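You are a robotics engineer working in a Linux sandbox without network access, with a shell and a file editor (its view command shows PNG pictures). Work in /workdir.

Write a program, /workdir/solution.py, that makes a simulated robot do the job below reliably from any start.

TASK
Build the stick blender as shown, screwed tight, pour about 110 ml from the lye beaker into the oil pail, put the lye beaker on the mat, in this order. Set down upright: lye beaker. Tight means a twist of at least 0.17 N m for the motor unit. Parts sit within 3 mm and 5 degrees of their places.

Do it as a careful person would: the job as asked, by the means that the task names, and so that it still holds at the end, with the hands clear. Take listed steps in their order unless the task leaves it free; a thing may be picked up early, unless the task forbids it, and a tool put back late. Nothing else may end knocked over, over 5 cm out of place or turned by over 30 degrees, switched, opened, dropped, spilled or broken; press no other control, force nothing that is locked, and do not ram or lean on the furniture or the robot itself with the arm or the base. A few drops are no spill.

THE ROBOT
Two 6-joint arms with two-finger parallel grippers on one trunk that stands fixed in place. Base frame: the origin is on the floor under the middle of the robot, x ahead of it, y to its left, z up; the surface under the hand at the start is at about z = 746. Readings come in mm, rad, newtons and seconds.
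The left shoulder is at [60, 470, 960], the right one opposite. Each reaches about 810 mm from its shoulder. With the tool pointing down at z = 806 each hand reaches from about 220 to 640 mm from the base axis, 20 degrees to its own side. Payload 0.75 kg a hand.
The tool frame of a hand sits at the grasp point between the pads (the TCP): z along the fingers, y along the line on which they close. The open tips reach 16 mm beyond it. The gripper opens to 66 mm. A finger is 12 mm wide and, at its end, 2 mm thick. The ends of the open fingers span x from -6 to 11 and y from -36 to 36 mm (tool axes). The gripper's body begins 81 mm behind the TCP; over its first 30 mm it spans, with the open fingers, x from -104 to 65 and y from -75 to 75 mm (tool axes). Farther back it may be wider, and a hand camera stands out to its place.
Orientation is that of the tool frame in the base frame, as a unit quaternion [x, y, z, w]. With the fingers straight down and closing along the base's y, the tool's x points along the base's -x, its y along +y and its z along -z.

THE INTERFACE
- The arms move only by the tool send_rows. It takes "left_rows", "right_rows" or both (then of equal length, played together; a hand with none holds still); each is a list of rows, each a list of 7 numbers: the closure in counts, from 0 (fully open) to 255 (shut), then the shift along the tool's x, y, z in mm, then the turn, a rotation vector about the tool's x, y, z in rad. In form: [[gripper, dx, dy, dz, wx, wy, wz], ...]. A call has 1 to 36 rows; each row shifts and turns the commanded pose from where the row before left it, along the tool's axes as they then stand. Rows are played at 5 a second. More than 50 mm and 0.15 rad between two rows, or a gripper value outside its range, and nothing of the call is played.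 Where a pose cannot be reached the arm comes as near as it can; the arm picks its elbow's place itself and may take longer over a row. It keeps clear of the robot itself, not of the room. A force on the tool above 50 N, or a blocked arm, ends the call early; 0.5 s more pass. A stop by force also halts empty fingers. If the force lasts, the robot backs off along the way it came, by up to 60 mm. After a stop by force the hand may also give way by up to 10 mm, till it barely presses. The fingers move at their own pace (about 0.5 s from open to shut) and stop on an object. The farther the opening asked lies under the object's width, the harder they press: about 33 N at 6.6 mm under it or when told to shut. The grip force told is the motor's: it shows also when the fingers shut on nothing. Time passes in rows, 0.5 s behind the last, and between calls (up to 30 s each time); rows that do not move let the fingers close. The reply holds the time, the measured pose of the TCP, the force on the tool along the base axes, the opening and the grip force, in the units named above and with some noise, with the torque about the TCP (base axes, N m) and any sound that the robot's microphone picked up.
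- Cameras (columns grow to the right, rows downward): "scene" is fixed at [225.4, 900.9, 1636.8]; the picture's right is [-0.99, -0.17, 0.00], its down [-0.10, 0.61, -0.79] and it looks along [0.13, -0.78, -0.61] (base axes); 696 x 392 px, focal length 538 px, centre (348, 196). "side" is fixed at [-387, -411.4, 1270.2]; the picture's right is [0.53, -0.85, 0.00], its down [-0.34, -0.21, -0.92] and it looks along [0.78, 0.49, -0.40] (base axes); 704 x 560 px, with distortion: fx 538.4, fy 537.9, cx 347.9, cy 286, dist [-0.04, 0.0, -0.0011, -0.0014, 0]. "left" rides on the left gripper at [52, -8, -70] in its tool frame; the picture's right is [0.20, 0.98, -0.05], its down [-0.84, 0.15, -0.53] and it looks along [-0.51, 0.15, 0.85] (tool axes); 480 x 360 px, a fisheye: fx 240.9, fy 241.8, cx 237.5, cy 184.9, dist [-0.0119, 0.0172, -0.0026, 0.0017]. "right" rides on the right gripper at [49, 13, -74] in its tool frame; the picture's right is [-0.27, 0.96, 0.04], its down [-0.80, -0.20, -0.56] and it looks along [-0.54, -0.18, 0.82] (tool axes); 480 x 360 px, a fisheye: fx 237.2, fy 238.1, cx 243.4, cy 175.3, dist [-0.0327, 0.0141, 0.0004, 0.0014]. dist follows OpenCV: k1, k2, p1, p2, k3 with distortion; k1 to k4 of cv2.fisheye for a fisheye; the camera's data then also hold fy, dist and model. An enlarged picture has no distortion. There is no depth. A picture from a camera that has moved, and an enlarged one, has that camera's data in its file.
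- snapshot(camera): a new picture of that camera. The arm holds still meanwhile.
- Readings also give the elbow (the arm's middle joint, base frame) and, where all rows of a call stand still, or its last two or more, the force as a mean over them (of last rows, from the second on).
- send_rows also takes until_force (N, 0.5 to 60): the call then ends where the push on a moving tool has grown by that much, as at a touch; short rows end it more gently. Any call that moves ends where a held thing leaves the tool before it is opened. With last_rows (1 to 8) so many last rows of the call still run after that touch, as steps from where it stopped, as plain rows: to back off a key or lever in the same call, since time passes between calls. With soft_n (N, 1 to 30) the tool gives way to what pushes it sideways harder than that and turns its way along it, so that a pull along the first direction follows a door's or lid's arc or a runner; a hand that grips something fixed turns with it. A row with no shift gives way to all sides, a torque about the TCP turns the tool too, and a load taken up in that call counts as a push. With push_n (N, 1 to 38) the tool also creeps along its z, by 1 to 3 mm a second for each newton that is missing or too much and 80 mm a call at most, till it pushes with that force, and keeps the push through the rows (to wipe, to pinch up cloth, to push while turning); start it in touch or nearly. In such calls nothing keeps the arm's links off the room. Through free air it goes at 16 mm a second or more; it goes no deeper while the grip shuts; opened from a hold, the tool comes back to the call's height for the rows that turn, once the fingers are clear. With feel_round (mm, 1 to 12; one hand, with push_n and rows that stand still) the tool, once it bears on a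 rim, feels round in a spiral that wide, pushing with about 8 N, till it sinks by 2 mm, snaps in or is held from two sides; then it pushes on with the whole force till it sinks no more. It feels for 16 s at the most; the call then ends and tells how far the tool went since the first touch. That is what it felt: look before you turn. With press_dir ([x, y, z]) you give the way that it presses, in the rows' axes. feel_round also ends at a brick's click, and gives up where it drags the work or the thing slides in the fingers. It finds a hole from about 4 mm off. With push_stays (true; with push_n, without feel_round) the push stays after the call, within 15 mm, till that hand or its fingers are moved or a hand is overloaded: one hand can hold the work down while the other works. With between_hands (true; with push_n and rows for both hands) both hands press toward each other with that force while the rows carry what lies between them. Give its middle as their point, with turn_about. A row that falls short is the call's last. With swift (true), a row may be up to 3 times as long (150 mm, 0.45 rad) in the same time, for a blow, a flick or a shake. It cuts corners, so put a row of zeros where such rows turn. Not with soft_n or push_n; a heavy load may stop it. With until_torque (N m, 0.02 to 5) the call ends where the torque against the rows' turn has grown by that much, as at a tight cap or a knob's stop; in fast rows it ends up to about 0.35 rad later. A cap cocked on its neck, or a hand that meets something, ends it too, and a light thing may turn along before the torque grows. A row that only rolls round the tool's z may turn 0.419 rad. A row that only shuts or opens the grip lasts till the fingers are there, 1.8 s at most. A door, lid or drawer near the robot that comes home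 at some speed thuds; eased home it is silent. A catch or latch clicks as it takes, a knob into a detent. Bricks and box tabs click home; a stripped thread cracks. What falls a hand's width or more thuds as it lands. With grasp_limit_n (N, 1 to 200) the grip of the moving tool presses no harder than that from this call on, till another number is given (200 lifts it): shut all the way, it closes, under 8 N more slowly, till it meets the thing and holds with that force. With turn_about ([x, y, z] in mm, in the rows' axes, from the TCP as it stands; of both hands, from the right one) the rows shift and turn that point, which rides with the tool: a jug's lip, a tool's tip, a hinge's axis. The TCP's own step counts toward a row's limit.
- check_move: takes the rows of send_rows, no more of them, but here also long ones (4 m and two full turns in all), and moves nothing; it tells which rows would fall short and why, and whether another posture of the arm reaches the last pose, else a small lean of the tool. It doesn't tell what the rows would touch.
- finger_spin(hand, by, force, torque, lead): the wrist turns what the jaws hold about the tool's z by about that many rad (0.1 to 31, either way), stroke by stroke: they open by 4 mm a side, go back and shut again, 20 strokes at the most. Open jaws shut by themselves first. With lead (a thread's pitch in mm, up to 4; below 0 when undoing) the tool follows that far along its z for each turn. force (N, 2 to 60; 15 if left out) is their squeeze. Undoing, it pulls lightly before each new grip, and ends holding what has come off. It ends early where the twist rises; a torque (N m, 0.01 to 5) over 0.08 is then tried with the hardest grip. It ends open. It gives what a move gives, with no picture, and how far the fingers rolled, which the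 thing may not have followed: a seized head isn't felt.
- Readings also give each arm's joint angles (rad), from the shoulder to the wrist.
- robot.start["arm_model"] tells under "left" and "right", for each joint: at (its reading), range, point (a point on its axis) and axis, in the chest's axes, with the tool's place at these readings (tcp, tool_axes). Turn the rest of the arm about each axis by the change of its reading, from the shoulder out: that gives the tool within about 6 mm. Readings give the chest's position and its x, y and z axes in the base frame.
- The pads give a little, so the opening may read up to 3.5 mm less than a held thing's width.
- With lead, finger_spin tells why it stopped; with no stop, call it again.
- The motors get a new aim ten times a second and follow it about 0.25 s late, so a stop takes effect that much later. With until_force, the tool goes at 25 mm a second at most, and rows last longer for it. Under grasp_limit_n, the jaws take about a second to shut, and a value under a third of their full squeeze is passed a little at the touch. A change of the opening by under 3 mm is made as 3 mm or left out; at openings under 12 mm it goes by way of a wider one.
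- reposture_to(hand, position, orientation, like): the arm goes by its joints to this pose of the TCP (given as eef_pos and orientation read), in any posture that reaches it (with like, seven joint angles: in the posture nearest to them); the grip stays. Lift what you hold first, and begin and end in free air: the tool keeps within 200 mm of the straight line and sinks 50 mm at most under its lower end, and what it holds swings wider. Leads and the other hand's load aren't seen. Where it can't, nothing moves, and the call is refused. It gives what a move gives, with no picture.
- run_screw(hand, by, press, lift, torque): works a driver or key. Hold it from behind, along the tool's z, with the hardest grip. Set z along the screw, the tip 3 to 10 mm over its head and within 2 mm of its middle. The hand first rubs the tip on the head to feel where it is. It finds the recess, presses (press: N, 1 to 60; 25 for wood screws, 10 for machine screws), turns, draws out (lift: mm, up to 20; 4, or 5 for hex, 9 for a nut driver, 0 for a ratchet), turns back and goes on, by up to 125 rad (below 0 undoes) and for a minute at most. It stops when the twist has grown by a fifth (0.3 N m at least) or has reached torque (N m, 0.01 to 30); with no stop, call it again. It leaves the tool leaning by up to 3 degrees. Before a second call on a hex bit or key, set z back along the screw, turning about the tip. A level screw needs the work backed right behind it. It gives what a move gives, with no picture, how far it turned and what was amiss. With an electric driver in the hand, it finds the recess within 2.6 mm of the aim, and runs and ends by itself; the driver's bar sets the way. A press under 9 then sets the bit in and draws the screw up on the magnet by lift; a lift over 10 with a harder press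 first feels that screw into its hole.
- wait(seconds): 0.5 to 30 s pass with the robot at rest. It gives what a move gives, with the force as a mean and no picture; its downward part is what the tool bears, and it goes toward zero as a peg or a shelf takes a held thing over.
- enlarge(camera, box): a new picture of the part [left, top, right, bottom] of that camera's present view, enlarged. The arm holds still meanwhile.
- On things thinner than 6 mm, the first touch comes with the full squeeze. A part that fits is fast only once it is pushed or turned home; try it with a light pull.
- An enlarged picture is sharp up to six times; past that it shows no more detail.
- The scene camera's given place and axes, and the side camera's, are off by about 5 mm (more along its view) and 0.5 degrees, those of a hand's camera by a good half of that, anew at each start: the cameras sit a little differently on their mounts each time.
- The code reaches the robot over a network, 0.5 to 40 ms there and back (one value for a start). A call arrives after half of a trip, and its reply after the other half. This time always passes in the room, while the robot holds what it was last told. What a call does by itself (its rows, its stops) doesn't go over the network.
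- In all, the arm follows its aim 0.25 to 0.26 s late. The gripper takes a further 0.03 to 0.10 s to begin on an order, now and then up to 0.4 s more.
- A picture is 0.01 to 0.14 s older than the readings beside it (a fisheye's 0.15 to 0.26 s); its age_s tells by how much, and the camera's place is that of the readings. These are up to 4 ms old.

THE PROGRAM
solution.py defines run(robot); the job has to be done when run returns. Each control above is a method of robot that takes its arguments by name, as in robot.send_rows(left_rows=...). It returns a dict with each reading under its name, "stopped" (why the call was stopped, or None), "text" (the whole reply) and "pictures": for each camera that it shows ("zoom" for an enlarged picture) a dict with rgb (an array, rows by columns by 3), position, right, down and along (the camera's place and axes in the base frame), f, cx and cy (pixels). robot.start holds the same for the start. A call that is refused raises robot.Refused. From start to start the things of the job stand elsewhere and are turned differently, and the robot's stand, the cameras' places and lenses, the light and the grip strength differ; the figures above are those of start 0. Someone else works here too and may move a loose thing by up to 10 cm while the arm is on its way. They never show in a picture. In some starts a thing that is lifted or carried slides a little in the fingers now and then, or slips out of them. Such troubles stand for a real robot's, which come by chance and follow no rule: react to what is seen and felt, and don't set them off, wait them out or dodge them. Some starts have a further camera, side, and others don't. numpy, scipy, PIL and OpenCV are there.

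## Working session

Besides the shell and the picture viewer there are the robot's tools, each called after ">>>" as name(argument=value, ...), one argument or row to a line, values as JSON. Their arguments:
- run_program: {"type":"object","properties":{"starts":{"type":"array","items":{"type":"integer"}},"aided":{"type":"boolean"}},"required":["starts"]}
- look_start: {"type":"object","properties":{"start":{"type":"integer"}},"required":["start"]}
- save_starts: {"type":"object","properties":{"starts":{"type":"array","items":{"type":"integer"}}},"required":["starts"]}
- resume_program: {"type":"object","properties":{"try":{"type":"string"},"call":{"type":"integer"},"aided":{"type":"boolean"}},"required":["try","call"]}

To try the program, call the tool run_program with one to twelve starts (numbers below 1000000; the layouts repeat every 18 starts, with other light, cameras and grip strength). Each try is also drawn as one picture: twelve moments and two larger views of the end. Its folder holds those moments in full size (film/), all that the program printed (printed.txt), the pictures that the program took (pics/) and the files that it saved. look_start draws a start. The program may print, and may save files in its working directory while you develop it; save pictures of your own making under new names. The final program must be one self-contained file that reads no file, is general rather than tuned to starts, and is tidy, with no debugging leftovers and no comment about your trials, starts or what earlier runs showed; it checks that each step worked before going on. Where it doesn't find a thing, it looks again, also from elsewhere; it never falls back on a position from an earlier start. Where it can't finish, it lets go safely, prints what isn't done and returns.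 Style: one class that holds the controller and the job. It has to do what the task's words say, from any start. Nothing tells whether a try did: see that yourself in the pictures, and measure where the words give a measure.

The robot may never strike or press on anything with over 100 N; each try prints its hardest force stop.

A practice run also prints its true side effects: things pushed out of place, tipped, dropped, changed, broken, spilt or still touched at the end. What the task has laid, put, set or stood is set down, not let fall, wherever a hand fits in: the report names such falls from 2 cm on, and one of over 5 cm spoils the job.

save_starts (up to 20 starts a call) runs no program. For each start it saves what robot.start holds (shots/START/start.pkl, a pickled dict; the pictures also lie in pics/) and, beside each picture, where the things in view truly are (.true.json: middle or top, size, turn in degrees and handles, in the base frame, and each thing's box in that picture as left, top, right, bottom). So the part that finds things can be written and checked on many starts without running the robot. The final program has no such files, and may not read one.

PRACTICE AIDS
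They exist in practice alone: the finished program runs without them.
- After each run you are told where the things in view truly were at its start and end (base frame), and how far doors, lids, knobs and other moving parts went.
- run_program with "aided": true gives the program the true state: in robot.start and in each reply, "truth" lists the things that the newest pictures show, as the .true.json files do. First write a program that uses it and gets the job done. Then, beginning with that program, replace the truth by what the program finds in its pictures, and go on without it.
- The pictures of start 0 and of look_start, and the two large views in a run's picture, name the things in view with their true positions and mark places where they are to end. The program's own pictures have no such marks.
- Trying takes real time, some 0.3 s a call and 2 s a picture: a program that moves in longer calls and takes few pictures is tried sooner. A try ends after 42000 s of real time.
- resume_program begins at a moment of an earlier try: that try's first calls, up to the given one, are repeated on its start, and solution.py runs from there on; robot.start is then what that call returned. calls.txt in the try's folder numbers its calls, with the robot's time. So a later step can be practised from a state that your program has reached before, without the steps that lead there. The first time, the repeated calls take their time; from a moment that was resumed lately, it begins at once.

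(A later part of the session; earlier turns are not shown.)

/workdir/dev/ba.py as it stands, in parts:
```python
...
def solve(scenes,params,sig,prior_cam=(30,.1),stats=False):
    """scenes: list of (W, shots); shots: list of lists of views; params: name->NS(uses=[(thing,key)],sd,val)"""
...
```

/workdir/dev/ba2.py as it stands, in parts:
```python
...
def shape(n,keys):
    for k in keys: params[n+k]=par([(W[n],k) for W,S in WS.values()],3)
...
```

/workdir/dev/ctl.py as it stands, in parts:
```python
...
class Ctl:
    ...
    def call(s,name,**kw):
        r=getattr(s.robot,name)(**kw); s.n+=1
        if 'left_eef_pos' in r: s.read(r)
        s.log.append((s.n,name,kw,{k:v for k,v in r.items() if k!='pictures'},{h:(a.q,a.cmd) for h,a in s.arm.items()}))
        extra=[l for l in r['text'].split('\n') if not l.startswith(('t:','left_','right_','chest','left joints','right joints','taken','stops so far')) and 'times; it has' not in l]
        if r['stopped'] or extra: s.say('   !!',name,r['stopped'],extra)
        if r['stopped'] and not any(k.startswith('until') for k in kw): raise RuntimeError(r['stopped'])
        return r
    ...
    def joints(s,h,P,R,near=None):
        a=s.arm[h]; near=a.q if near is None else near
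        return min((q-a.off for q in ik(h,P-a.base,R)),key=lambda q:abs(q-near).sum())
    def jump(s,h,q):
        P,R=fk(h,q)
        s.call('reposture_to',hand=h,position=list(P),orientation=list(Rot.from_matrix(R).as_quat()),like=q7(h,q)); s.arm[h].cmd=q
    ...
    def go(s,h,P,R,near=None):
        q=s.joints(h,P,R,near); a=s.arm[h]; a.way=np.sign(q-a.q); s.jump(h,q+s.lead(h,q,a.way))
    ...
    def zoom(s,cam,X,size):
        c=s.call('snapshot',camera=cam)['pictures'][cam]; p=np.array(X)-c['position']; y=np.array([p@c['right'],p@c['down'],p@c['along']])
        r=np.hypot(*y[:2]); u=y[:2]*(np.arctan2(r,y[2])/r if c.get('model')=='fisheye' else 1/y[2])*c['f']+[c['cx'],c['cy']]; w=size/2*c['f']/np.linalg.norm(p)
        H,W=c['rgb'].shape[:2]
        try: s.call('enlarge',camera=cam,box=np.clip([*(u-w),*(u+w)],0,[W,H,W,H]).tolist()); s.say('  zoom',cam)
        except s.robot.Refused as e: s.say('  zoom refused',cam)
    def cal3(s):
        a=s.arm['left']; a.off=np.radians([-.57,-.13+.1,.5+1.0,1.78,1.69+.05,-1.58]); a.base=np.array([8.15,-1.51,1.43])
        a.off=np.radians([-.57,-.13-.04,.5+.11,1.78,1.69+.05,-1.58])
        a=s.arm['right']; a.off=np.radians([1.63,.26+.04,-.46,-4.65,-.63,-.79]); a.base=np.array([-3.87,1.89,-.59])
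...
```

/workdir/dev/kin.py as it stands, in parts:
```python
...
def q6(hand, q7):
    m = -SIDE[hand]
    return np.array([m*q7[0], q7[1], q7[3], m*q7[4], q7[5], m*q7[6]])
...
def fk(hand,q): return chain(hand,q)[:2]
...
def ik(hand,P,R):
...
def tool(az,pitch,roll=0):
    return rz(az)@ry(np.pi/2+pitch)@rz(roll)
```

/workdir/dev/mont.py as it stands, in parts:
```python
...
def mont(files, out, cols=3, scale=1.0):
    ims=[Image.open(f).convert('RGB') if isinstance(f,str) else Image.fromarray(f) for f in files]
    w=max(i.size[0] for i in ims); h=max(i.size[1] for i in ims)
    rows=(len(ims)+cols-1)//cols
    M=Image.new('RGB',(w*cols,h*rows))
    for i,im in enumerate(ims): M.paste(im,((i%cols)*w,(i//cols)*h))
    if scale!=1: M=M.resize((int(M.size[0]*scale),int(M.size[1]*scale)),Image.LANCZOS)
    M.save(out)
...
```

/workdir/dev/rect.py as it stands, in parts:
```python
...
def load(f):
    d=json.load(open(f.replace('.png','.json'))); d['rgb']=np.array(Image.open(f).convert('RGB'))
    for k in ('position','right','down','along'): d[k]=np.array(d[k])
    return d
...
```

```bash
cd /workdir && cat dev/lib6.py dev/e4.py dev/e12.py dev/e13.py dev/last.sh dev/mont.py dev/plot.py; cat shots/3/pics/*scene*.true.json | head -60
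```

```text
Z=np.array([0,0,1.]); JIG=np.array([441.76,82.82,749])
def best_az(c,h,Ps,pitch,pref=None,roll=0):
    best=[]
    for az in np.radians(np.arange(-180,180,5)):
        try: Q=np.array([c.joints(h,P,tool(az,pitch,roll),np.array([0,0,1.5,0,1,0])) for P in Ps])
        except ValueError: continue
        cost=(np.maximum(.8-abs(Q[:,4]),0)**2).sum()*10+(Q[:,3]**2).sum()*.1+(np.maximum(Q[:,2]-2.5,0)**2).sum()*10
        if pref is not None: cost+=(az-pref)**2*3
        best.append((cost,az))
    return min(best)[1]
def shut(c,h):
    for g in range(40,256,43): c.arm[h].grip=g; c.play(h,[c.arm[h].cmd])
def pick(c,h,name,height,pitch,pref=None,lift=60):
    foot=None
    while True:
        t=c.truth(name)[name]; f=np.array([*t['centre'][:2],t['foot_top_z'][0]])
        if foot is not None and np.linalg.norm(f-foot)<2: break
        foot=f; P=foot+Z*height; R=tool(best_az(c,h,[P,P+Z*lift,np.array([*P[:2],1050])],pitch,pref),pitch); A=P-R[:,2]*55
        c.go(h,np.array([*A[:2],1030]),R,np.array([0,0,1.5,0,1,0])); c.line(h,A,R,step=25)
    c.line(h,P,R,step=10); c.settle(h,P,R,tol=.8); shut(c,h)
    c.say('gripped',c.arm[h].gap,c.r[h+'_gripper_force'],*c.err(h,P,R))
    P0,R0=c.pose(h); pt=R0.T@(np.array(foot)-P0); up=R0.T@Z; pt[1]=0
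    c.line(h,P+Z*lift,R,step=10); c.call('snapshot',camera=h)
    return pt,up
def upright(R,up):
    w=np.cross(R@up,Z); return turn(w)@R
def lower(c,h,foot,R,pt,start,over=3,step=2):
    P=foot-R@pt; c.line(h,P+Z*start,R,step=10); c.settle(h,P+Z*start,R,pt)
    z=start
    while z>-over-6:
        z-=step; c.line(h,P+Z*z,R,learn=False); e=c.err(h,P,R,pt); c.say('  lower',z,*e,c.arm[h].force)
        if e[0][2]-z>over: break
def release(c,h,back=60):
    P,R=c.pose(h); g0=255*(1-c.arm[h].gap/66)
    for g in (g0-15,g0-50,0): c.arm[h].grip=max(0,g); c.play(h,[c.arm[h].cmd]*2)
    c.call('snapshot',camera=h)
    c.line(h,P-R[:,2]*back,R,step=10,learn=False); P=c.pose(h)[0]; c.line(h,np.array([*P[:2],max(1060,P[2]+5)]),R,step=25)
def show(c,z,size=260):
    for cam in('side','right'): c.zoom(cam,JIG+Z*z,size)
def press(c,h,foot,R,pt,forces):
    P=foot-R@pt
    for F in forces:
        P0=c.pose(h)[0]; c.line(h,np.array([*P[:2],P0[2]-1.5]),R,learn=False,force=-Z*F); c.say('  press',F,*c.err(h,P,R,pt),c.arm[h].force,c.arm[h].gap)
def arc(c,h,G,p,az0,az1,force=None,dz=0,step=.08):
    n=int(abs(az1-az0)/step)+1; path=[c.arm[h].q]
    for k in range(1,n+1):
        R=tool(az0+(az1-az0)*k/n,p); path.append(c.joints(h,G+Z*dz*k/n-R[:,2]*9.5,R,path[-1]))
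    c.follow(h,path[1:],force=force,learn=force is None)
def job(c):
    c.cal3(); h='left'; R=tool(-0.5,0.75); P=np.array([442,83,1000.])
    c.jump('right',ik('right',np.array([330,-480,1100.]),tool(0,1.0))[0])
    c.jump(h,c.joints(h,P,R))
    for d in ([0,0,-50],[2,0,0],[0,2,0],[-1,-1,0],[0,0,2],[0,0,-100],[1,-1,0]):
        P=P+d; c.say('move',d); c.line(h,P,R); c.settle(h,P,R,.2,verbose=True)
    for k in range(8):
        P=P+[0,0,-5]; c.line(h,P,R); c.say('down',*c.err(h,P,R),c.arm[h].force)
    c.grip(h,255); P=np.array([442,83,800.]); c.settle(h,P,R)
    for k in range(22):
        P=P+[0,0,-1.5]; c.line(h,P,R,learn=False); c.say('touch',P[2],*c.err(h,P,R),c.r['left_mean force'],(c.arm[h].cmd-c.arm[h].q)*1e3)
def job(c):
    c.cal3(); h='right'; a=c.arm[h]; L=pickle.load(open('/workdir/runs/021_start3/log.pkl','rb'))[-1][4]
    for g in c.arm: c.arm[g].cmd=L[g][1]
    g='left'; c.play(g,[c.joints(g,np.array([330,200,1100]),tool(-1.2,.8),np.array([0,0,1.5,0,1,0]))]); c.play(g,[c.joints(g,np.array([340,-20,1020]),tool(-.8,.9))])
    t=c.truth('lye beaker')['lye beaker']; foot=np.array([*t['centre'][:2],749]); PAIL=np.array([483,-119,749.]); az=np.radians(75); p=.35; R=tool(az,p); G=foot+Z*55; P=G-R[:,2]*9.5
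    c.play(h,[c.joints(h,P-R[:,2]*70+Z*200,R,np.array([0,0,1.5,0,-1,0]))]); c.line(h,P-R[:,2]*70,R); c.truth('lye beaker')
    for cam in ('right','left','side','scene'): c.zoom(cam,G,150)
    c.line(h,P,R); c.settle(h,P,R); c.grip(h,30); c.grip(h,255,grasp_limit_n=20); c.say(a.gap,a.q); P0,R0=c.pose(h)
    side=np.array([np.sin(az),-np.cos(az),0]); lip=R0.T@(foot+Z*95+side*28-P0); axis=np.cross(Z,side)
    c.line(h,P+Z*115,R); c.zoom(h,G+Z*115,130)
    for deg in (0,20,30,35,40,45,50,55,60,65,70,40,0):
        R1=turn(axis*np.radians(deg))@R0; c.line(h,PAIL-side*20+Z*(95+45+70*np.cos(np.radians(deg))**2)-R1@lip,R1,step=8)
        if deg>25:
            c.say(deg,a.q); c.zoom('left',PAIL+Z*100,240); c.call('wait',seconds=3); c.zoom('left',PAIL+Z*100,240); c.truth('lye beaker')
    G=np.array([520,-259,752+55]); P=G-R[:,2]*9.5; c.line(h,P+Z*110,R); c.line(h,P+Z*10,R); c.line(h,P-Z*2,R,learn=False); c.grip(h,0); c.line(h,P-R[:,2]*70,R); c.zoom(h,G,150); c.line(h,P-R[:,2]*70+Z*150,R)
def job(c):
    c.cal3(); h='right'; a=c.arm[h]; L=pickle.load(open('/workdir/runs/022_start3/log.pkl','rb'))[-1][4]
    for g in c.arm: c.arm[g].cmd=L[g][1]
    PAIL=np.array([483,-119,749.]); B=np.array([520,-260,752.])
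    c.zoom('left',PAIL+Z*70,190)
    for az,p,d in ((0,.9,110),(.5,1.2,120)):
        R=tool(az,p); look=tool(az,p-.3)[:,2]; P=B+Z*50-look*(d+70)-R@[49,13,-74]; c.play(h,[c.joints(h,P,R,np.array([0,0,1.5,0,1,0]))]); c.call('wait',seconds=.5); c.zoom(h,B+Z*50,130)
    c.play(h,[c.joints(h,np.array([430,-160,960]),tool(.6,1.4))]); c.call('wait',seconds=.5); c.zoom(h,PAIL+Z*70,190); c.zoom('scene',B+Z*50,200); c.zoom('scene',PAIL+Z*50,260)
cd /workdir; R=$(ls -d runs/* | tail -1); cut -c1-170 $R/log.txt | grep -v ' zoom ' | sed "s/'size.*'yaw'/yaw/; s/{'name'://" | head -${3:-90}; rm -f dev/m.png; python3 dev/mont.py ${1:-4} ${2:-0.5} $R/pics/*zoom.png 2>/dev/null; tail -1 $R/calls.txt
import sys
from PIL import Image
def mont(files, out, cols=3, scale=1.0):
    ims=[Image.open(f).convert('RGB') if isinstance(f,str) else Image.fromarray(f) for f in files]
    w=max(i.size[0] for i in ims); h=max(i.size[1] for i in ims)
    rows=(len(ims)+cols-1)//cols
    M=Image.new('RGB',(w*cols,h*rows))
    for i,im in enumerate(ims): M.paste(im,((i%cols)*w,(i//cols)*h))
    if scale!=1: M=M.resize((int(M.size[0]*scale),int(M.size[1]*scale)),Image.LANCZOS)
    M.save(out)
if __name__=='__main__':
    mont(sys.argv[3:], '/workdir/dev/m.png', int(sys.argv[1]), float(sys.argv[2]))
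import numpy as np, cv2
COL=[(220,0,0),(0,150,0),(0,0,255),(200,120,0),(150,0,150),(0,150,150)]
def plot(x,Y,title='',w=340,h=260,line=True):
    im=np.full((h,w,3),255,np.uint8); Y=np.array(Y,float).reshape(len(x),-1); x=np.array(x,float)
    lo,hi=np.nanmin(Y),np.nanmax(Y); hi+=1e-9
    for k in range(Y.shape[1]):
        p=np.c_[40+(x-x.min())/(np.ptp(x)+1e-9)*(w-50),h-20-(Y[:,k]-lo)/(hi-lo)*(h-40)].astype(np.int32)
        if line: cv2.polylines(im,[p],False,COL[k%6],1,cv2.LINE_AA)
        for u in p: cv2.circle(im,tuple(map(int,u)),2,COL[k%6],-1)
    for t,u in ((title,(60,12)),('%.2f'%hi,(0,24)),('%.2f'%lo,(0,h-20)),('%.2f'%x.min(),(30,h-4)),('%.2f'%x.max(),(w-45,h-4))): cv2.putText(im,t,u,0,.4,(0,0,0),1,cv2.LINE_AA)
    return im
{"time_s": 0.0, "things": [{"name": "beater rod", "centre": [270.0, 382.0, 822.0], "size": [32.0, 32.0, 146.0], "yaw": 62.0, "tilt": 0, "foot_top_z": [749.0, 895.0], "box": [177, 278, 210, 325]}, {"name": "blender shaft", "centre": [263.0, 10.0, 819.0], "size": [60.0, 60.0, 140.0], "yaw": -174.0, "tilt": 0, "foot_top_z": [749.0, 889.0], "box": [356, 186, 386, 246]}, {"name": "drive coupling", "centre": [425.0, 392.0, 759.0], "size": [20.0, 20.0, 20.0], "yaw": 95.0, "tilt": 0, "foot_top_z": [749.0, 769.0], "box": [164, 250, 176, 263]}, {"name": "motor unit", "centre": [454.0, 273.0, 776.0], "size": [54.0, 54.0, 125.0], "yaw": -17.0, "tilt": 90, "foot_top_z": [749.0, 803.0], "box": [202, 186, 233, 248]}, {"name": "battery pack", "centre": [300.0, 90.0, 773.0], "size": [54.0, 54.0, 48.0], "yaw": -52.0, "tilt": 0, "foot_top_z": [749.0, 797.0], "box": [314, 216, 341, 246]}, {"name": "lye beaker", "centre": [345.0, -174.0, 797.0], "size": [57.0, 56.0, 95.0], "yaw": 52.0, "tilt": 0, "foot_top_z": [749.0, 844.0], "box": [405, 138, 437, 184]}, {"name":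 "oil pail", "centre": [483.0, -119.0, 797.0], "size": [148.0, 148.0, 95.0], "yaw": 90.0, "tilt": 0, "foot_top_z": [749.0, 845.0], "box": [334, 99, 398, 167]}, {"name": "mat", "top": [520.0, -259.0, 752.0], "size": [130.0, 130.0], "yaw": -80.0}]}
```

View /workdir/start0/pics/000_scene.png

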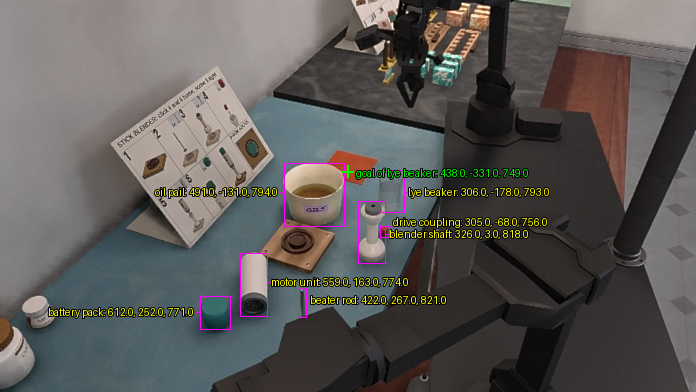

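View /workdir/dev/m_scene0.png

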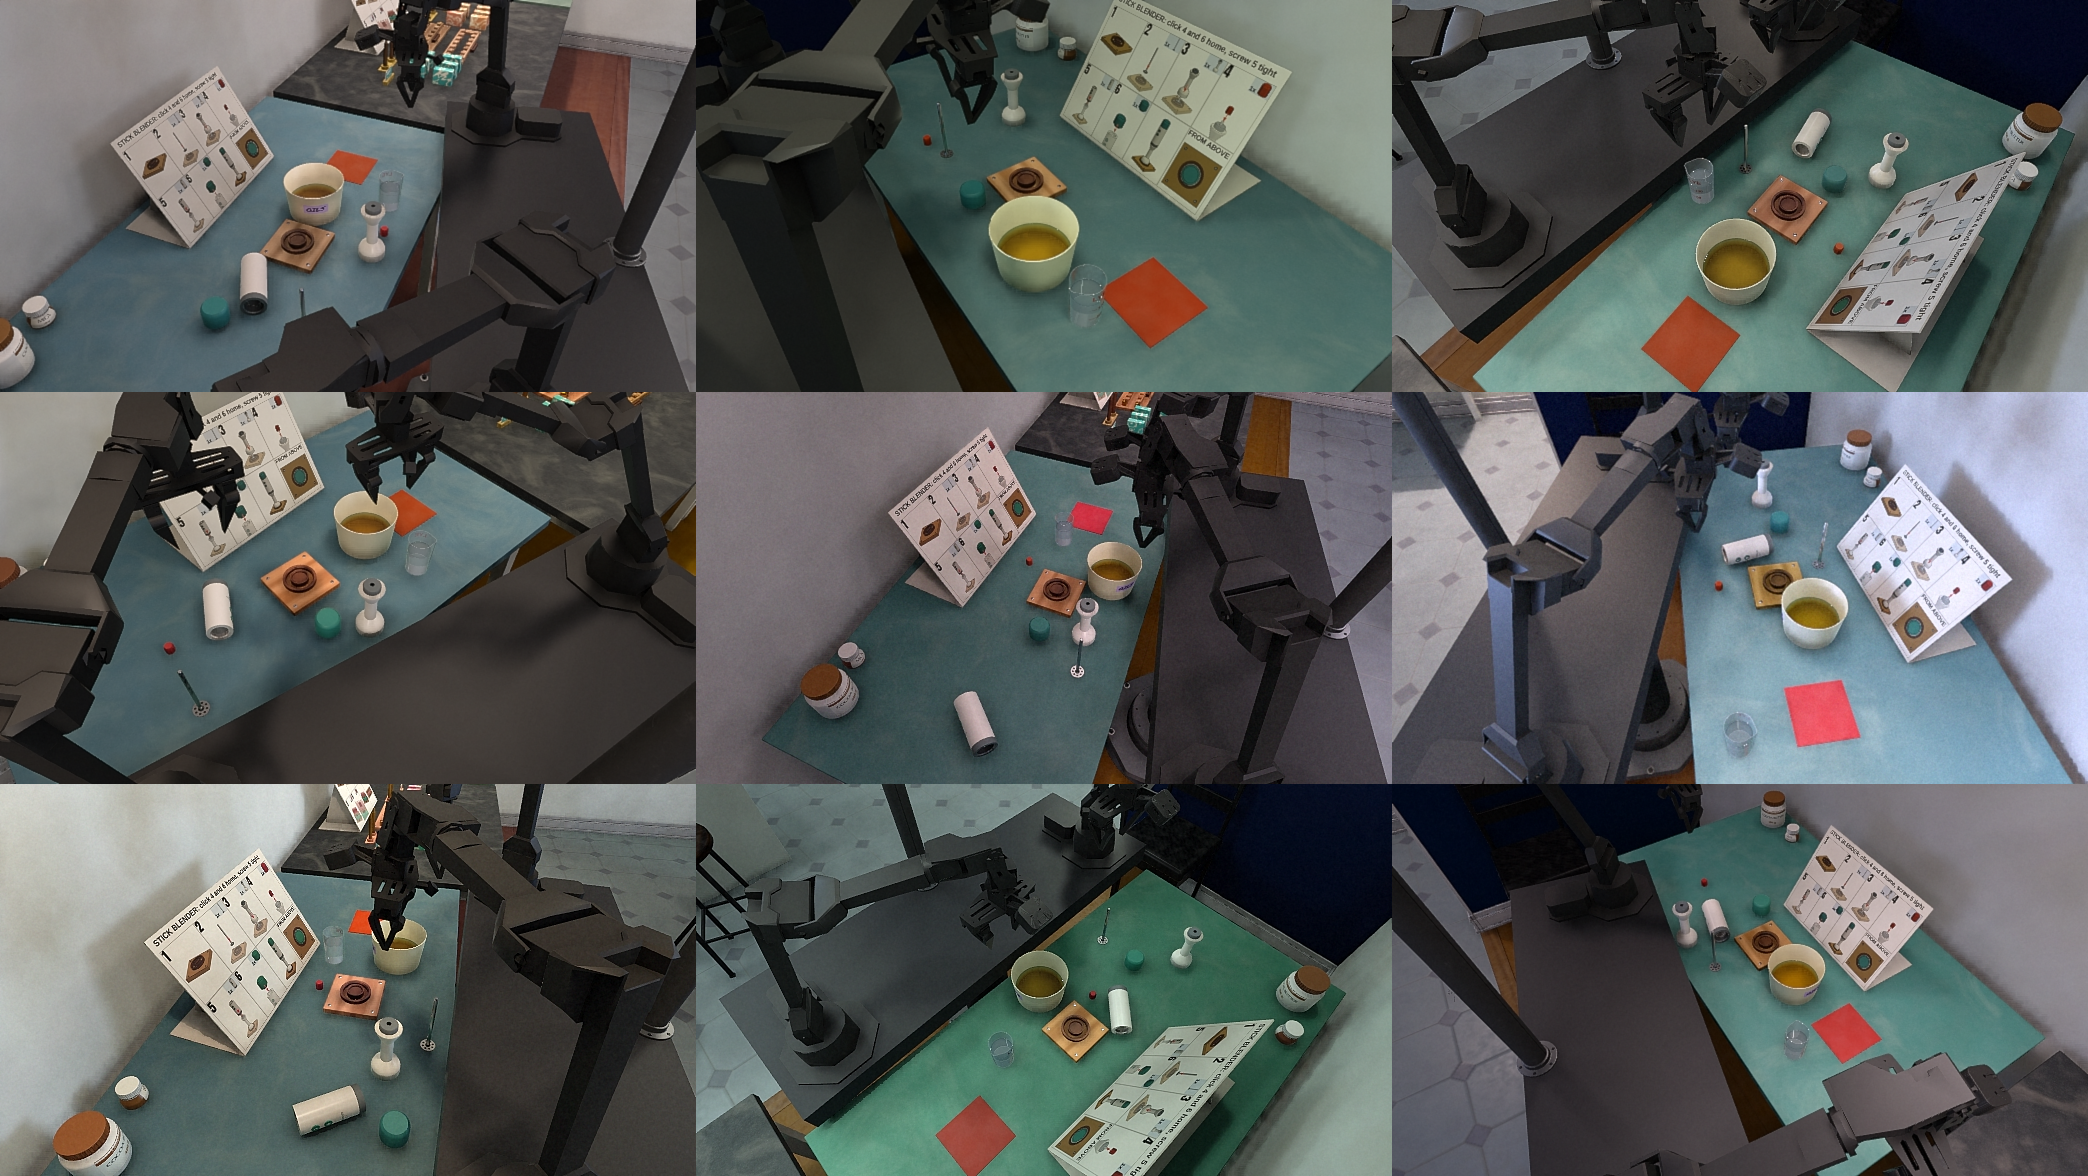

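```bash
cd /workdir && python3 - <<'E'
import pickle,sys,numpy as np
sys.path.insert(0,'dev'); import kin
np.set_printoptions(precision=2,suppress=True,linewidth=200)
for s in range(18):
    r=pickle.load(open(f'shots/{s}/start.pkl','rb'))
    print(s,[ (kin.fk(h,kin.q6(h,r[h+'_joint angles']))[0]-r[h+'_eef_pos']).round(1).tolist() for h in ('left','right')], np.round(r['left_eef_pos']),np.round(r['right_eef_pos']),{k:np.round(v['position']).tolist() for k,v in r['pictures'].items() if k in('scene','side')})
print(r.keys()); print({k:(v if k!='rgb' else v.shape) for k,v in r['pictures']['left'].items()})
E
cat dev/kfit4.py; ls runs/021_start3 runs/022_start3/pics | head -40; cat runs/022_start3/pics/*4_zoom.json | head -c 600
```

```text
0 [[-0.6, -0.0, 0.2], [-0.2, -0.1, 0.2]] [ 329.  718. 1092.] [ 269. -108. 1110.] {'scene': [225.0, 901.0, 1637.0], 'side': [-387.0, -411.0, 1270.0]}
1 [[0.2, 0.4, 0.3], [-0.4, 0.2, -0.5]] [ 262.  125. 1076.] [ 315. -162. 1075.] {'scene': [129.0, -708.0, 1443.0], 'side': [100.0, 896.0, 1116.0]}
2 [[0.5, -0.0, -0.0], [0.2, -0.1, -0.1]] [ 272.  103. 1077.] [ 311. -168. 1077.] {'scene': [689.0, -476.0, 1571.0], 'side': [-341.0, 474.0, 1184.0]}
3 [[-0.1, -0.2, 0.0], [0.0, -0.3, 0.0]] [ 323.  267. 1113.] [ 288.  -38. 1089.] {'scene': [-180.0, 338.0, 1568.0], 'side': [-12.0, 795.0, 1203.0]}
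4 [[0.0, -0.1, -0.0], [0.2, -0.1, 0.1]] [ 274.   94. 1110.] [ 279.  -81. 1077.] {'scene': [319.0, 684.0, 1620.0], 'side': [318.0, 1309.0, 1200.0]}
5 [[-0.4, 0.0, -0.5], [-0.1, -0.3, 0.5]] [ 318.  156. 1082.] [ 285.  -54. 1082.] {'scene': [419.0, -654.0, 1598.0], 'side': [386.0, -1274.0, 1102.0]}
6 [[-0.0, 0.3, -0.4], [0.4, -0.1, 0.2]] [ 316.  160. 1076.] [ 269. -110. 1076.] {'scene': [228.0, 709.0, 1461.0], 'side': [216.0, -925.0, 1129.0]}
7 [[-0.2, -0.1, 0.1], [-0.3, -0.2, 0.3]] [ 292.  202. 1145.] [ 271. -103. 1077.] {'scene': [675.0, -409.0, 1687.0], 'side': [92.0, -893.0, 1120.0]}
8 [[-0.1, 0.4, 0.0], [-0.2, -0.1, 0.3]] [ 277.  355. 1114.] [ 300. -471. 1157.] {'scene': [86.0, -549.0, 1716.0], 'side': [82.0, -1200.0, 1414.0]}
9 [[0.4, -0.1, -0.0], [-0.1, 0.0, -0.3]] [ 286.   54. 1082.] [ 306. -179. 1082.] {'scene': [116.0, -832.0, 1378.0], 'side': [817.0, 710.0, 1224.0]}
10 [[-0.0, 0.2, 0.1], [0.3, 0.1, 0.3]] [ 307.  178. 1132.] [ 283.  -64. 1088.] {'scene': [216.0, 732.0, 1605.0], 'side': [124.0, -765.0, 1284.0]}
11 [[-0.1, -0.0, -0.3], [0.5, -0.5, -0.6]] [ 191.  705. 1122.] [ 285.  -53. 1084.] {'scene': [697.0, 983.0, 1490.0], 'side': [-77.0, 1082.0, 1140.0]}
12 [[-0.5, -0.2, 0.0], [0.1, 0.1, -0.1]] [ 316.  161. 1092.] [ 280.  -79. 1091.] {'scene': [-234.0, 390.0, 1372.0], 'side': [260.0, -863.0, 1142.0]}
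13 [[-0.1, 0.2, 0.2], [0.1, -0.1, 0.4]] [ 278.   84. 1077.] [ 306. -179. 1078.] {'scene': [203.0, 578.0, 1518.0], 'side': [352.0, 1182.0, 1079.0]}
14 [[-0.2, -0.0, -0.1], [0.0, 0.1, -0.1]] [ 321.  385. 1090.] [ 300. -470. 1158.] {'scene': [163.0, -568.0, 1725.0], 'side': [-41.0, 890.0, 1344.0]}
15 [[-0.1, -0.3, 0.8], [-0.5, 0.0, 0.3]] [ 310.  173. 1092.] [ 267. -115. 1092.] {'scene': [74.0, -1027.0, 1518.0], 'side': [604.0, 728.0, 1051.0]}
16 [[-0.1, 0.4, 0.3], [-0.1, -0.2, -0.4]] [ 270.  106. 1082.] [ 301. -186. 1082.] {'scene': [95.0, 935.0, 1574.0], 'side': [181.0, -931.0, 1282.0]}
17 [[-0.3, 0.4, 0.1], [0.0, -0.0, -0.3]] [ 354.  224. 1077.] [ 278.  -84. 1075.] {'scene': [-292.0, -540.0, 1358.0], 'side': [72.0, 892.0, 1080.0]}
dict_keys(['stopped', 'text', 't', 'left_eef_pos', 'left_orientation', 'left_contact_force', 'left_ft_torque', 'left_finger_gap', 'left_gripper_force', 'left_joint angles', 'left_elbow', 'right_eef_pos', 'right_orientation', 'right_contact_force', 'right_ft_torque', 'right_finger_gap', 'right_gripper_force', 'right_joint angles', 'right_elbow', 'chest position', 'chest axes', 'pictures', 'arm_model'])
{'position': array([ 306.1,  210. , 1150.2]), 'right': array([-0.23,  0.97, -0.01]), 'down': array([0.81, 0.2 , 0.55]), 'along': array([ 0.54,  0.12, -0.83]), 'f': 215.5, 'cx': 234.6, 'cy': 177.0, 'fy': 216.3, 'dist': array([-0.02,  0.01,  0.  ,  0.  ]), 'model': 'fisheye', 'age_s': 0.17, 'rgb': (360, 480, 3)}
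from kfit import *
from plot import plot
for s in (3,12,15,'sweep'):
    D=pickle.load(open(f'h{s}.pkl','rb')) if s!='sweep' else pickle.load(open('sweep.pkl','rb'))+pickle.load(open('h3.pkl','rb'))
    for h in ('left','right')[:1 if s=='sweep' else 2]:
        E=[d for d in D if d['h']==h and (s=='sweep' or d['sd']<.9 and d['good']>.5)]
        for d in E:
            d['t']=grav(h,d['q']); d['L']=np.linalg.cholesky(np.linalg.inv(4*np.linalg.inv(d['H'])+np.diag([.15**2]*3+[.0003**2]*3))).T
        for use in ('o','co','cob'):
            sd=np.r_[[.1]*6,[.03]*3,[.005]*3,[.003,.005,.02,.02,.02],[.03]*3,[.05]*6,[.15]*3,[.03]*24]
            r=least_squares(lambda x:np.concatenate([d['L']@model(np.r_[x,[0]*24],d,use) for d in E]+[x/sd[:29]]),np.zeros(29),x_scale=sd[:29],max_nfev=10)
            e=np.array([model(np.r_[r.x,[0]*24],d,use) for d in E]); x=np.degrees(r.x)
            print(s,h,use,'chi %.2f pos %.2f rot %.2f'%(np.sqrt(2*r.cost/len(E)/6),np.sqrt((e[:,:3]**2).mean()),np.degrees(np.sqrt((e[:,3:]**2).mean()))), *( ['off',x[:6],'c',x[12:17],'o',r.x[26:29]*100,'m',r.x[6:9]*100,x[9:12]] if use=='co' else ['b',x[17:20]] if use=='cob' else []))
mont([plot([d['q'][j] for d in E[16*j:16*j+16]],e[16*j:16*j+16,:3],f'j{j}') for j in range(6)],'m.png',6)
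runs/021_start3:
calls.txt
film
film.png
log.pkl
log.txt
pics
printed.txt
solution.py

runs/022_start3/pics:
521_scene.json
521_scene.png
524_scene.json
524_scene.png
527_scene.json
527_scene.png
528_right.json
528_right.png
529_zoom.json
529_zoom.png
530_left.json
530_left.png
531_zoom.json
531_zoom.png
532_side.json
532_side.png
533_zoom.json
533_zoom.png
534_scene.json
534_scene.png
535_zoom.json
535_zoom.png
540_right.json
540_right.png
541_zoom.json
541_zoom.png
545_left.json
545_left.png
546_zoom.json
{"position": [269.8, 26.8, 1040.5], "right": [0.5961, 0.7897, -0.1447], "down": [0.2777, -0.0338, 0.9601], "along": [0.7533, -0.6125, -0.2395], "f": 484.9, "cx": 152.7, "cy": 484.5, "age_s": 0.21}{"position": [269.8, 26.8, 1040.5], "right": [0.5962, 0.7897, -0.1447], "down": [0.2777, -0.0338, 0.9601], "along": [0.7533, -0.6126, -0.2394], "f": 484.9, "cx": 152.5, "cy": 484.5, "age_s": 0.19}
```

```bash
mkdir -p /workdir/src && cd /workdir/src && cat > p1_geo.py <<'E'
"""Builds the stick blender in its jig, pours lye into the oil pail and sets the beaker on the mat.

The arms and cameras are first calibrated against the things on the table. Each thing is then found,
followed and checked by fitting its outline to the edges in several pictures.

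Lengths are in mm, angles in rad, forces in N. Poses are 4 x 4 matrices, and most helpers take whole
stacks of them. The world frame is the robot's base frame, raised to the table top.
"""
import itertools
from types import SimpleNamespace as Record

import cv2
import numpy as np
from numpy.linalg import inv, norm
from scipy.sparse.csgraph import dijkstra
from scipy.spatial.transform import Rotation

# ---------------------------------------------------------------------------------------- geometry

X, Y, Z = 0, 1, 2
UP = np.array([0.0, 0.0, 1.0])


def unit(vectors):
    return vectors / (norm(vectors, axis=-1, keepdims=True) + 1e-12)


def turn(axis, angle):
    i, j = (axis + 1) % 3, (axis + 2) % 3
    pose = np.tile(np.eye(4), np.shape(angle) + (1, 1))
    pose[..., i, i] = pose[..., j, j] = np.cos(angle)
    pose[..., j, i] = np.sin(angle)
    pose[..., i, j] = -np.sin(angle)
    return pose


def shift(offset):
    pose = np.tile(np.eye(4), np.shape(offset)[:-1] + (1, 1))
    pose[..., :3, 3] = offset
    return pose


def step_pose(step):
    """The pose of a step, which is a shift followed by a rotation vector."""
    pose = shift(step[..., :3])
    pose[..., :3, :3] = Rotation.from_rotvec(step[..., 3:]).as_matrix()
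    return pose


def step_between(start, end):
    """The step from one pose to another, in the axes of the first."""
    change = inv(start) @ end
    return np.concatenate([change[..., :3, 3], Rotation.from_matrix(change[..., :3, :3]).as_rotvec()], -1)


def apply(pose, points):
    """The points (n x 3) of a frame as seen from outside it."""
    return points @ np.swapaxes(pose[..., :3, :3], -1, -2) + pose[..., None, :3, 3]


def place(pose):
    return pose[..., :3, 3]


def heading(azimuth, pitch, roll=0.0):
    """A tool that points along the azimuth and down by the pitch; with no roll its camera is below it."""
    return turn(Z, azimuth) @ turn(Y, np.pi / 2 + pitch) @ turn(Z, roll)


def grid(*axes):
    """All combinations of the values, as one array for each axis."""
    return [values.ravel() for values in np.meshgrid(*axes, indexing="ij")]


def unknown(spread, expected=0.0):
    """Numbers to be estimated, with what is expected of them beforehand."""
    spread = np.array(spread, float)
    return Record(value=expected + 0 * spread, expected=expected + 0 * spread, spread=spread)


# --------------------------------------------------------------------------------------- the robot

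SHOULDERS = {"left": np.array([60.0, 470.0, 960.0]), "right": np.array([60.0, -470.0, 960.0])}
UPPER_ARM, FOREARM, HAND, ELBOW_KINK = 305.85, 300.0, 199.7, 0.19595
JOINT_AXES = [Z, Y, Y, Z, Y, Z]
JOINT_LOW = np.array([-1.75, -1.1, 0.45, -2.9, -1.72, -2.9])
JOINT_HIGH = np.array([1.75, 1.19, 2.8, 2.9, 1.95, 2.9])
LINK_WEIGHTS = [(1, 7.85, [0, 0, 199]), (2, 7.36, [0, 0, 180]), (5, 7.36, [-15, 0, -115])]
SOFTNESS = np.array([5, 3.7, 1.6, 12, 8, 10]) * 1e-3  # how far a joint trails its aim, per N m
FRICTION = np.array([3.5, 11.5, 7, 3, 4, 4.5]) * 1e-3  # how far it trails by friction
LOADED_FRICTION = np.array([0, 1.2, 0, 0, 0, 0]) * 1e-3  # the same, per N m
OPENING = 66.0
PAD_MIDDLE = 9.5  # beyond the TCP


def body_balls():
    """Balls that cover an arm: link, centre in that link's frame, radius, and the jaw that carries them."""
    balls = [(1, -0.2 * z, 0, z, 42, 0) for z in range(30, 300, 50)]
    balls += [(2, 0, 0, z, 48 if z < 100 else 36, 0) for z in range(0, 301, 43)]
    balls += [(4, 0, 0, z, 36, 0) for z in (35, 70)]
    balls += [(5, x, y, -96, 19, 0) for x in (-18, 18) for y in (-60, -30, 0, 30, 60)]
    balls += [(5, -50, 0, -108, 22, 0), (5, -82, -8, -106, 28, 0), (5, -82, 8, -106, 28, 0)]
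    for jaw in (-1, 1):
        balls += [(5, x, 2.5 * jaw, z, 3.5, jaw) for x in (-3, 3) for z in (15, 9, 3)]
        balls += [(5, x, y * jaw, z, radius, jaw) for x, y, z, radius in
                  [(0, 6, -6, 8), (0, 10, -18, 11), (0, 14, -33, 15), (0, 16, -50, 19), (0, 16, -70, 20)]]
    balls = np.array(balls, float)
    return Record(link=balls[:, 0].astype(int), centre=balls[:, 1:4], radius=balls[:, 4], jaw=balls[:, 5])


BODY = body_balls()


def link_frames(q):
    """The frames of the six links, seen from the shoulder; the last is the tool's."""
    frames = [turn(Z, q[..., 0])]
    frames.append(frames[-1] @ turn(Y, q[..., 1] + ELBOW_KINK))
    frames.append(frames[-1] @ shift(UP * UPPER_ARM) @ turn(Y, q[..., 2] - ELBOW_KINK))
    frames.append(frames[-1] @ shift(UP * FOREARM) @ turn(Z, q[..., 3]))
    frames.append(frames[-1] @ turn(Y, q[..., 4]))
    frames.append(frames[-1] @ shift(UP * HAND) @ turn(Z, q[..., 5]))
    return np.stack(frames, -3)


def tool_frame(q):
    return link_frames(q)[..., 5, :, :]


def joints_for(tool, bend):
    """The joints that give a tool frame, with the wrist bent to the side of bend; NaN out of reach."""
    x, y, z = np.moveaxis(place(tool) - HAND * tool[..., :3, Z], -1, 0)
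    cosine = (x * x + y * y + z * z - UPPER_ARM ** 2 - FOREARM ** 2) / (2 * UPPER_ARM * FOREARM)
    elbow = np.arccos(np.where(abs(cosine) < 1, cosine, np.nan))
    waist = np.arctan2(y, x)
    lean = np.arctan2(np.hypot(x, y), z) - np.arctan2(FOREARM * np.sin(elbow), UPPER_ARM + FOREARM * cosine)
    wrist = turn(Y, -lean - elbow) @ turn(Z, -waist) @ tool
    return np.stack([waist, lean - ELBOW_KINK, elbow + ELBOW_KINK,
                     np.arctan2(bend * wrist[..., Y, Z], bend * wrist[..., X, Z]),
                     bend * np.arccos(np.clip(wrist[..., Z, Z], -1, 1)),
                     np.arctan2(bend * wrist[..., Z, Y], -bend * wrist[..., Z, X])], -1)


def joint_axes(frames):
    return np.stack([frames[..., joint, :3, axis] for joint, axis in enumerate(JOINT_AXES)], -2)


def torques(q, force, link=5, point=(0, 0, 0)):
    """What a force on a point of a link puts on the joints, in N m."""
    frames = link_frames(q)
    levers = apply(frames[..., link, :, :], np.array([point])) - place(frames)
    return (joint_axes(frames) * np.cross(levers, force)).sum(-1) * (np.arange(6) <= link) / 1000


def weight_torques(q, load):
    return sum(torques(q, -UP * weight, link, point) for link, weight, point in LINK_WEIGHTS + [(5, load, [0, 0, 0])])


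def read_joints(reply, hand):
    """The joints of a reply, refined by its finer reading of the TCP."""
    mirror = -np.sign(SHOULDERS[hand][Y])
    q = np.delete(reply[hand + "_joint angles"], 2) * [mirror, 1, 1, mirror, 1, mirror]
    frames = link_frames(q)
    rates = np.cross(joint_axes(frames), place(frames[5]) - place(frames))
    miss = reply[hand + "_eef_pos"] - SHOULDERS[hand] - place(frames[5])
    return q + np.linalg.solve(rates @ rates.T + 250 ** 2 * np.eye(6), rates @ miss)

E
cd /workdir && cat > dev/t8.py <<'E'
import sys; sys.path[:0]=['/workdir/src','/workdir/dev']
import pickle,glob,json,os,cv2
from p1_geo import *
from mont import mont
from PIL import Image
np.set_printoptions(precision=2,suppress=True,linewidth=200)
OFF={'left':(np.radians([-.57,-.17,.61,1.78,1.74,-1.58]),[8.15,-1.51,1.43]),'right':(np.radians([1.63,.3,-.46,-4.65,-.63,-.79]),[-3.87,1.89,-.59])}
W0,F=pickle.load(open('dev/wb3.pkl','rb'))
print(type(F),len(F),F[0] if isinstance(F,list) else F.keys())
E
python3 dev/t8.py; cat dev/ba2.py | tail -12
```

```text
<class 'list'> 2 (array([ -13.9 ,  793.05, 1202.05]), array([[-0.89, -0.17,  0.41],
       [-0.45,  0.35, -0.82],
       [-0.  , -0.92, -0.39]]))
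shape('jig',['sq','slab2','r[0,1]','h[0,3,4]','h[1,2]','r[2]','r[4,5]','h[5,6]','r[6]'])
shape('leaflet',['slab0','slab1']); shape('mat',['sq'])
shape('pail',['r[1]','h[1]','r[2,3]','h[2,3]']); shape('beaker',['r[0]','r[1]','h[1]'])
shape('rod',['r[1,2]','h[2,3]','r[4,5]']); shape('coupling',['r[1,2]','r[3]','h[3,4]'])
shape('shaft',['r[1,2]','h[2]','r[3]','h[3]','r[4,5]','h[4]','h[5]','r[6,7]','h[6]','h[7,8]','r[8,9]','r[10]','h[10,11]','r[11,12]'])
shape('motor',['r[0,1]','r[2,3,4]','h[3]','h[4,5]','r[5,6]']); shape('battery',['r[1,2]','h[2,3]','r[3,4]','r[5]','h[5,6]'])
for sig in (1.5,1.5,1,1,1,.7,.7,.5,.5,.5): print(solve(scenes,params,sig))
solve(scenes,params,.5,stats=True)
for n,t in WS[3][0].items(): print(n,t.profile[:,:2].round(1).tolist(),t.slab)
for s,(W,S) in WS.items():
    print(s,W['jig'].p,W['jig'].s,W['leaflet'].p,W['leaflet'].R[:,1])
    pickle.dump((W,[(sh[0].p,sh[0].R) for sh in S[:2]]),open(f'wb{s}.pkl','wb'))
```

```bash
cd /workdir && cat >> dev/t8.py <<'E'
def balls(h,q,gap):
    fr=shift(SHOULDERS[h]+OFF[h][1])@link_frames(q+OFF[h][0]); c=BODY.centre+np.outer(BODY.jaw,[0,gap/2,0])
    return np.einsum('nij,nj->ni',fr[BODY.link,:3,:3],c)+place(fr[BODY.link])
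ims=[]
for run in ('021','022'):
    L=pickle.load(open(f'runs/{run}_start3/log.pkl','rb')); files=sorted(glob.glob(f'runs/{run}_start3/pics/*.png')); pics=[l for l in L if l[1] in('snapshot','enlarge')]
    files=files[-len(pics):]; last=None; k=0
    for l in L:
        if 'left_eef_pos' in l[3]: last=l[3]
        if l[1] not in('snapshot','enlarge'): continue
        f=files[k]; k+=1; cam=l[2]['camera']
        if l[1]!='enlarge' or last is None: continue
        d=json.load(open(f[:-3]+'json')); T=np.eye(4); T[:3,:3]=np.c_[d['right'],d['down'],d['along']]; T[:3,3]=d['position']
        if cam in OFF:
            q=read_joints(last,cam); T=shift(SHOULDERS[cam]+OFF[cam][1])@tool_frame(q+OFF[cam][0])@inv(shift(SHOULDERS[cam])@tool_frame(q))@T
        else:
            p,R=min(F,key=lambda a:norm(a[0]-d['position'])); T[:3,:3]=R; T[:3,3]=p
        im=np.array(Image.open(f).convert('RGB')); im=(255*(im/255)**.55).astype(np.uint8)
        for h in OFF:
            P=apply(inv(T),balls(h,read_joints(last,h),last[h+'_finger_gap']))
            for p,r in zip(P,BODY.radius):
                if p[2]>r+20: cv2.circle(im,(int(p[0]/p[2]*d['f']+d['cx']),int(p[1]/p[2]*d['f']+d['cy'])),int(r*d['f']/p[2]),(255,255,0),1)
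        ims.append((cam,im))
print([(i,c) for i,(c,_) in enumerate(ims)])
mont([ims[int(i)][1] for i in sys.argv[1:]],'dev/m.png',3)
E
python3 dev/t8.py 0 1 2 4 5 6 | tail -1
```

```text
[(0, 'side'), (1, 'scene'), (2, 'side'), (3, 'right'), (4, 'side'), (5, 'right'), (6, 'right'), (7, 'left'), (8, 'side'), (9, 'scene'), (10, 'right'), (11, 'left'), (12, 'left'), (13, 'left'), (14, 'left'), (15, 'left'), (16, 'left'), (17, 'left'), (18, 'left'), (19, 'left'), (20, 'left'), (21, 'left'), (22, 'left'), (23, 'left'), (24, 'left'), (25, 'left'), (26, 'left'), (27, 'left'), (28, 'left'), (29, 'left'), (30, 'left'), (31, 'right')]
```

View /workdir/dev/m.png

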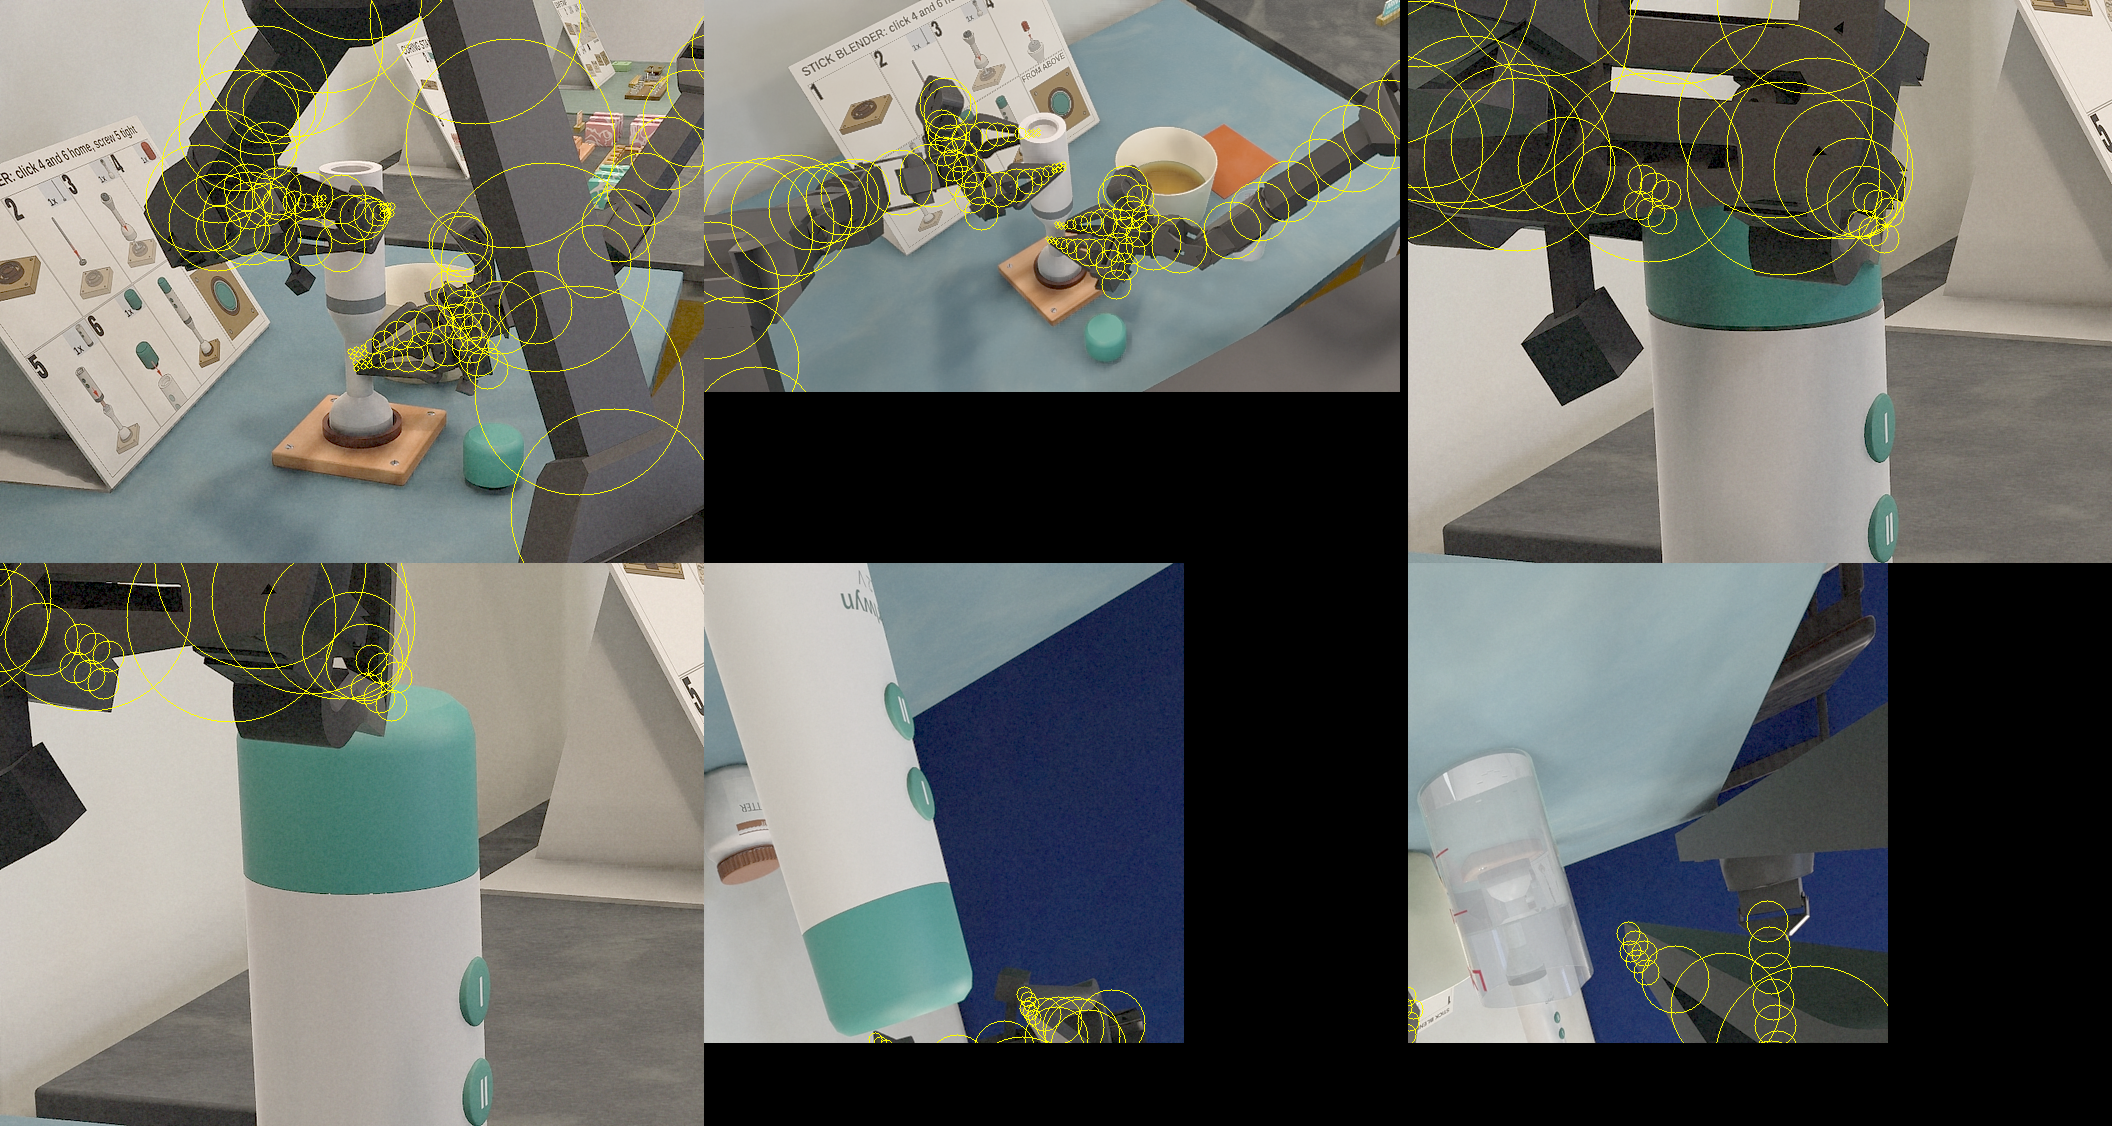

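```bash
cd /workdir && cat > dev/e14.py <<'E'
def job(c):
    c.cal3(); h='right'; E=np.array([-13.9,793.05,1202.05]); out=[]
    c.jump('left',np.array([-1.5,.9,2.0,0,-.2+.6,0])*0+ik('left',np.array([450,700,1000.]),tool(.5,1.2))[0])
    P=np.array([480,-20,1010.]); d=(P-E)/np.linalg.norm(P-E); s=np.cross(d,Z); s/=np.linalg.norm(s); dn=np.cross(d,s); z=-s*.6+dn*.8
    for k,R in enumerate((np.c_[np.cross(d,z),d,z],np.c_[-d,np.cross(z,-d),z])):
        c.go(h,P,R,np.array([0,0,1.5,0,1,0])); c.call('wait',seconds=.5)
        for X,size in ((P-z*25,130),(P-z*110,340)):
            c.zoom('side',X,size); out.append(c.r)
    pickle.dump([{k:v for k,v in r.items() if k!='pictures'} for r in out],open('r.pkl','wb'))
    c.zoom('scene',[180,0,800],700); c.zoom('side',[180,0,800],500)
    c.jump(h,c.joints(h,np.array([260,-200,960]),tool(1.6,.9),np.array([0,0,1.5,0,1,0]))); c.call('wait',seconds=.5); c.zoom(h,[200,100,800],330)
    pickle.dump([{k:v for k,v in r.items() if k!='pictures'} for r in out+[c.r]*3],open('r.pkl','wb'))
E
cat dev/kin.py dev/ctl.py dev/lib6.py dev/e14.py > solution.py
```

```text
(no output)
```

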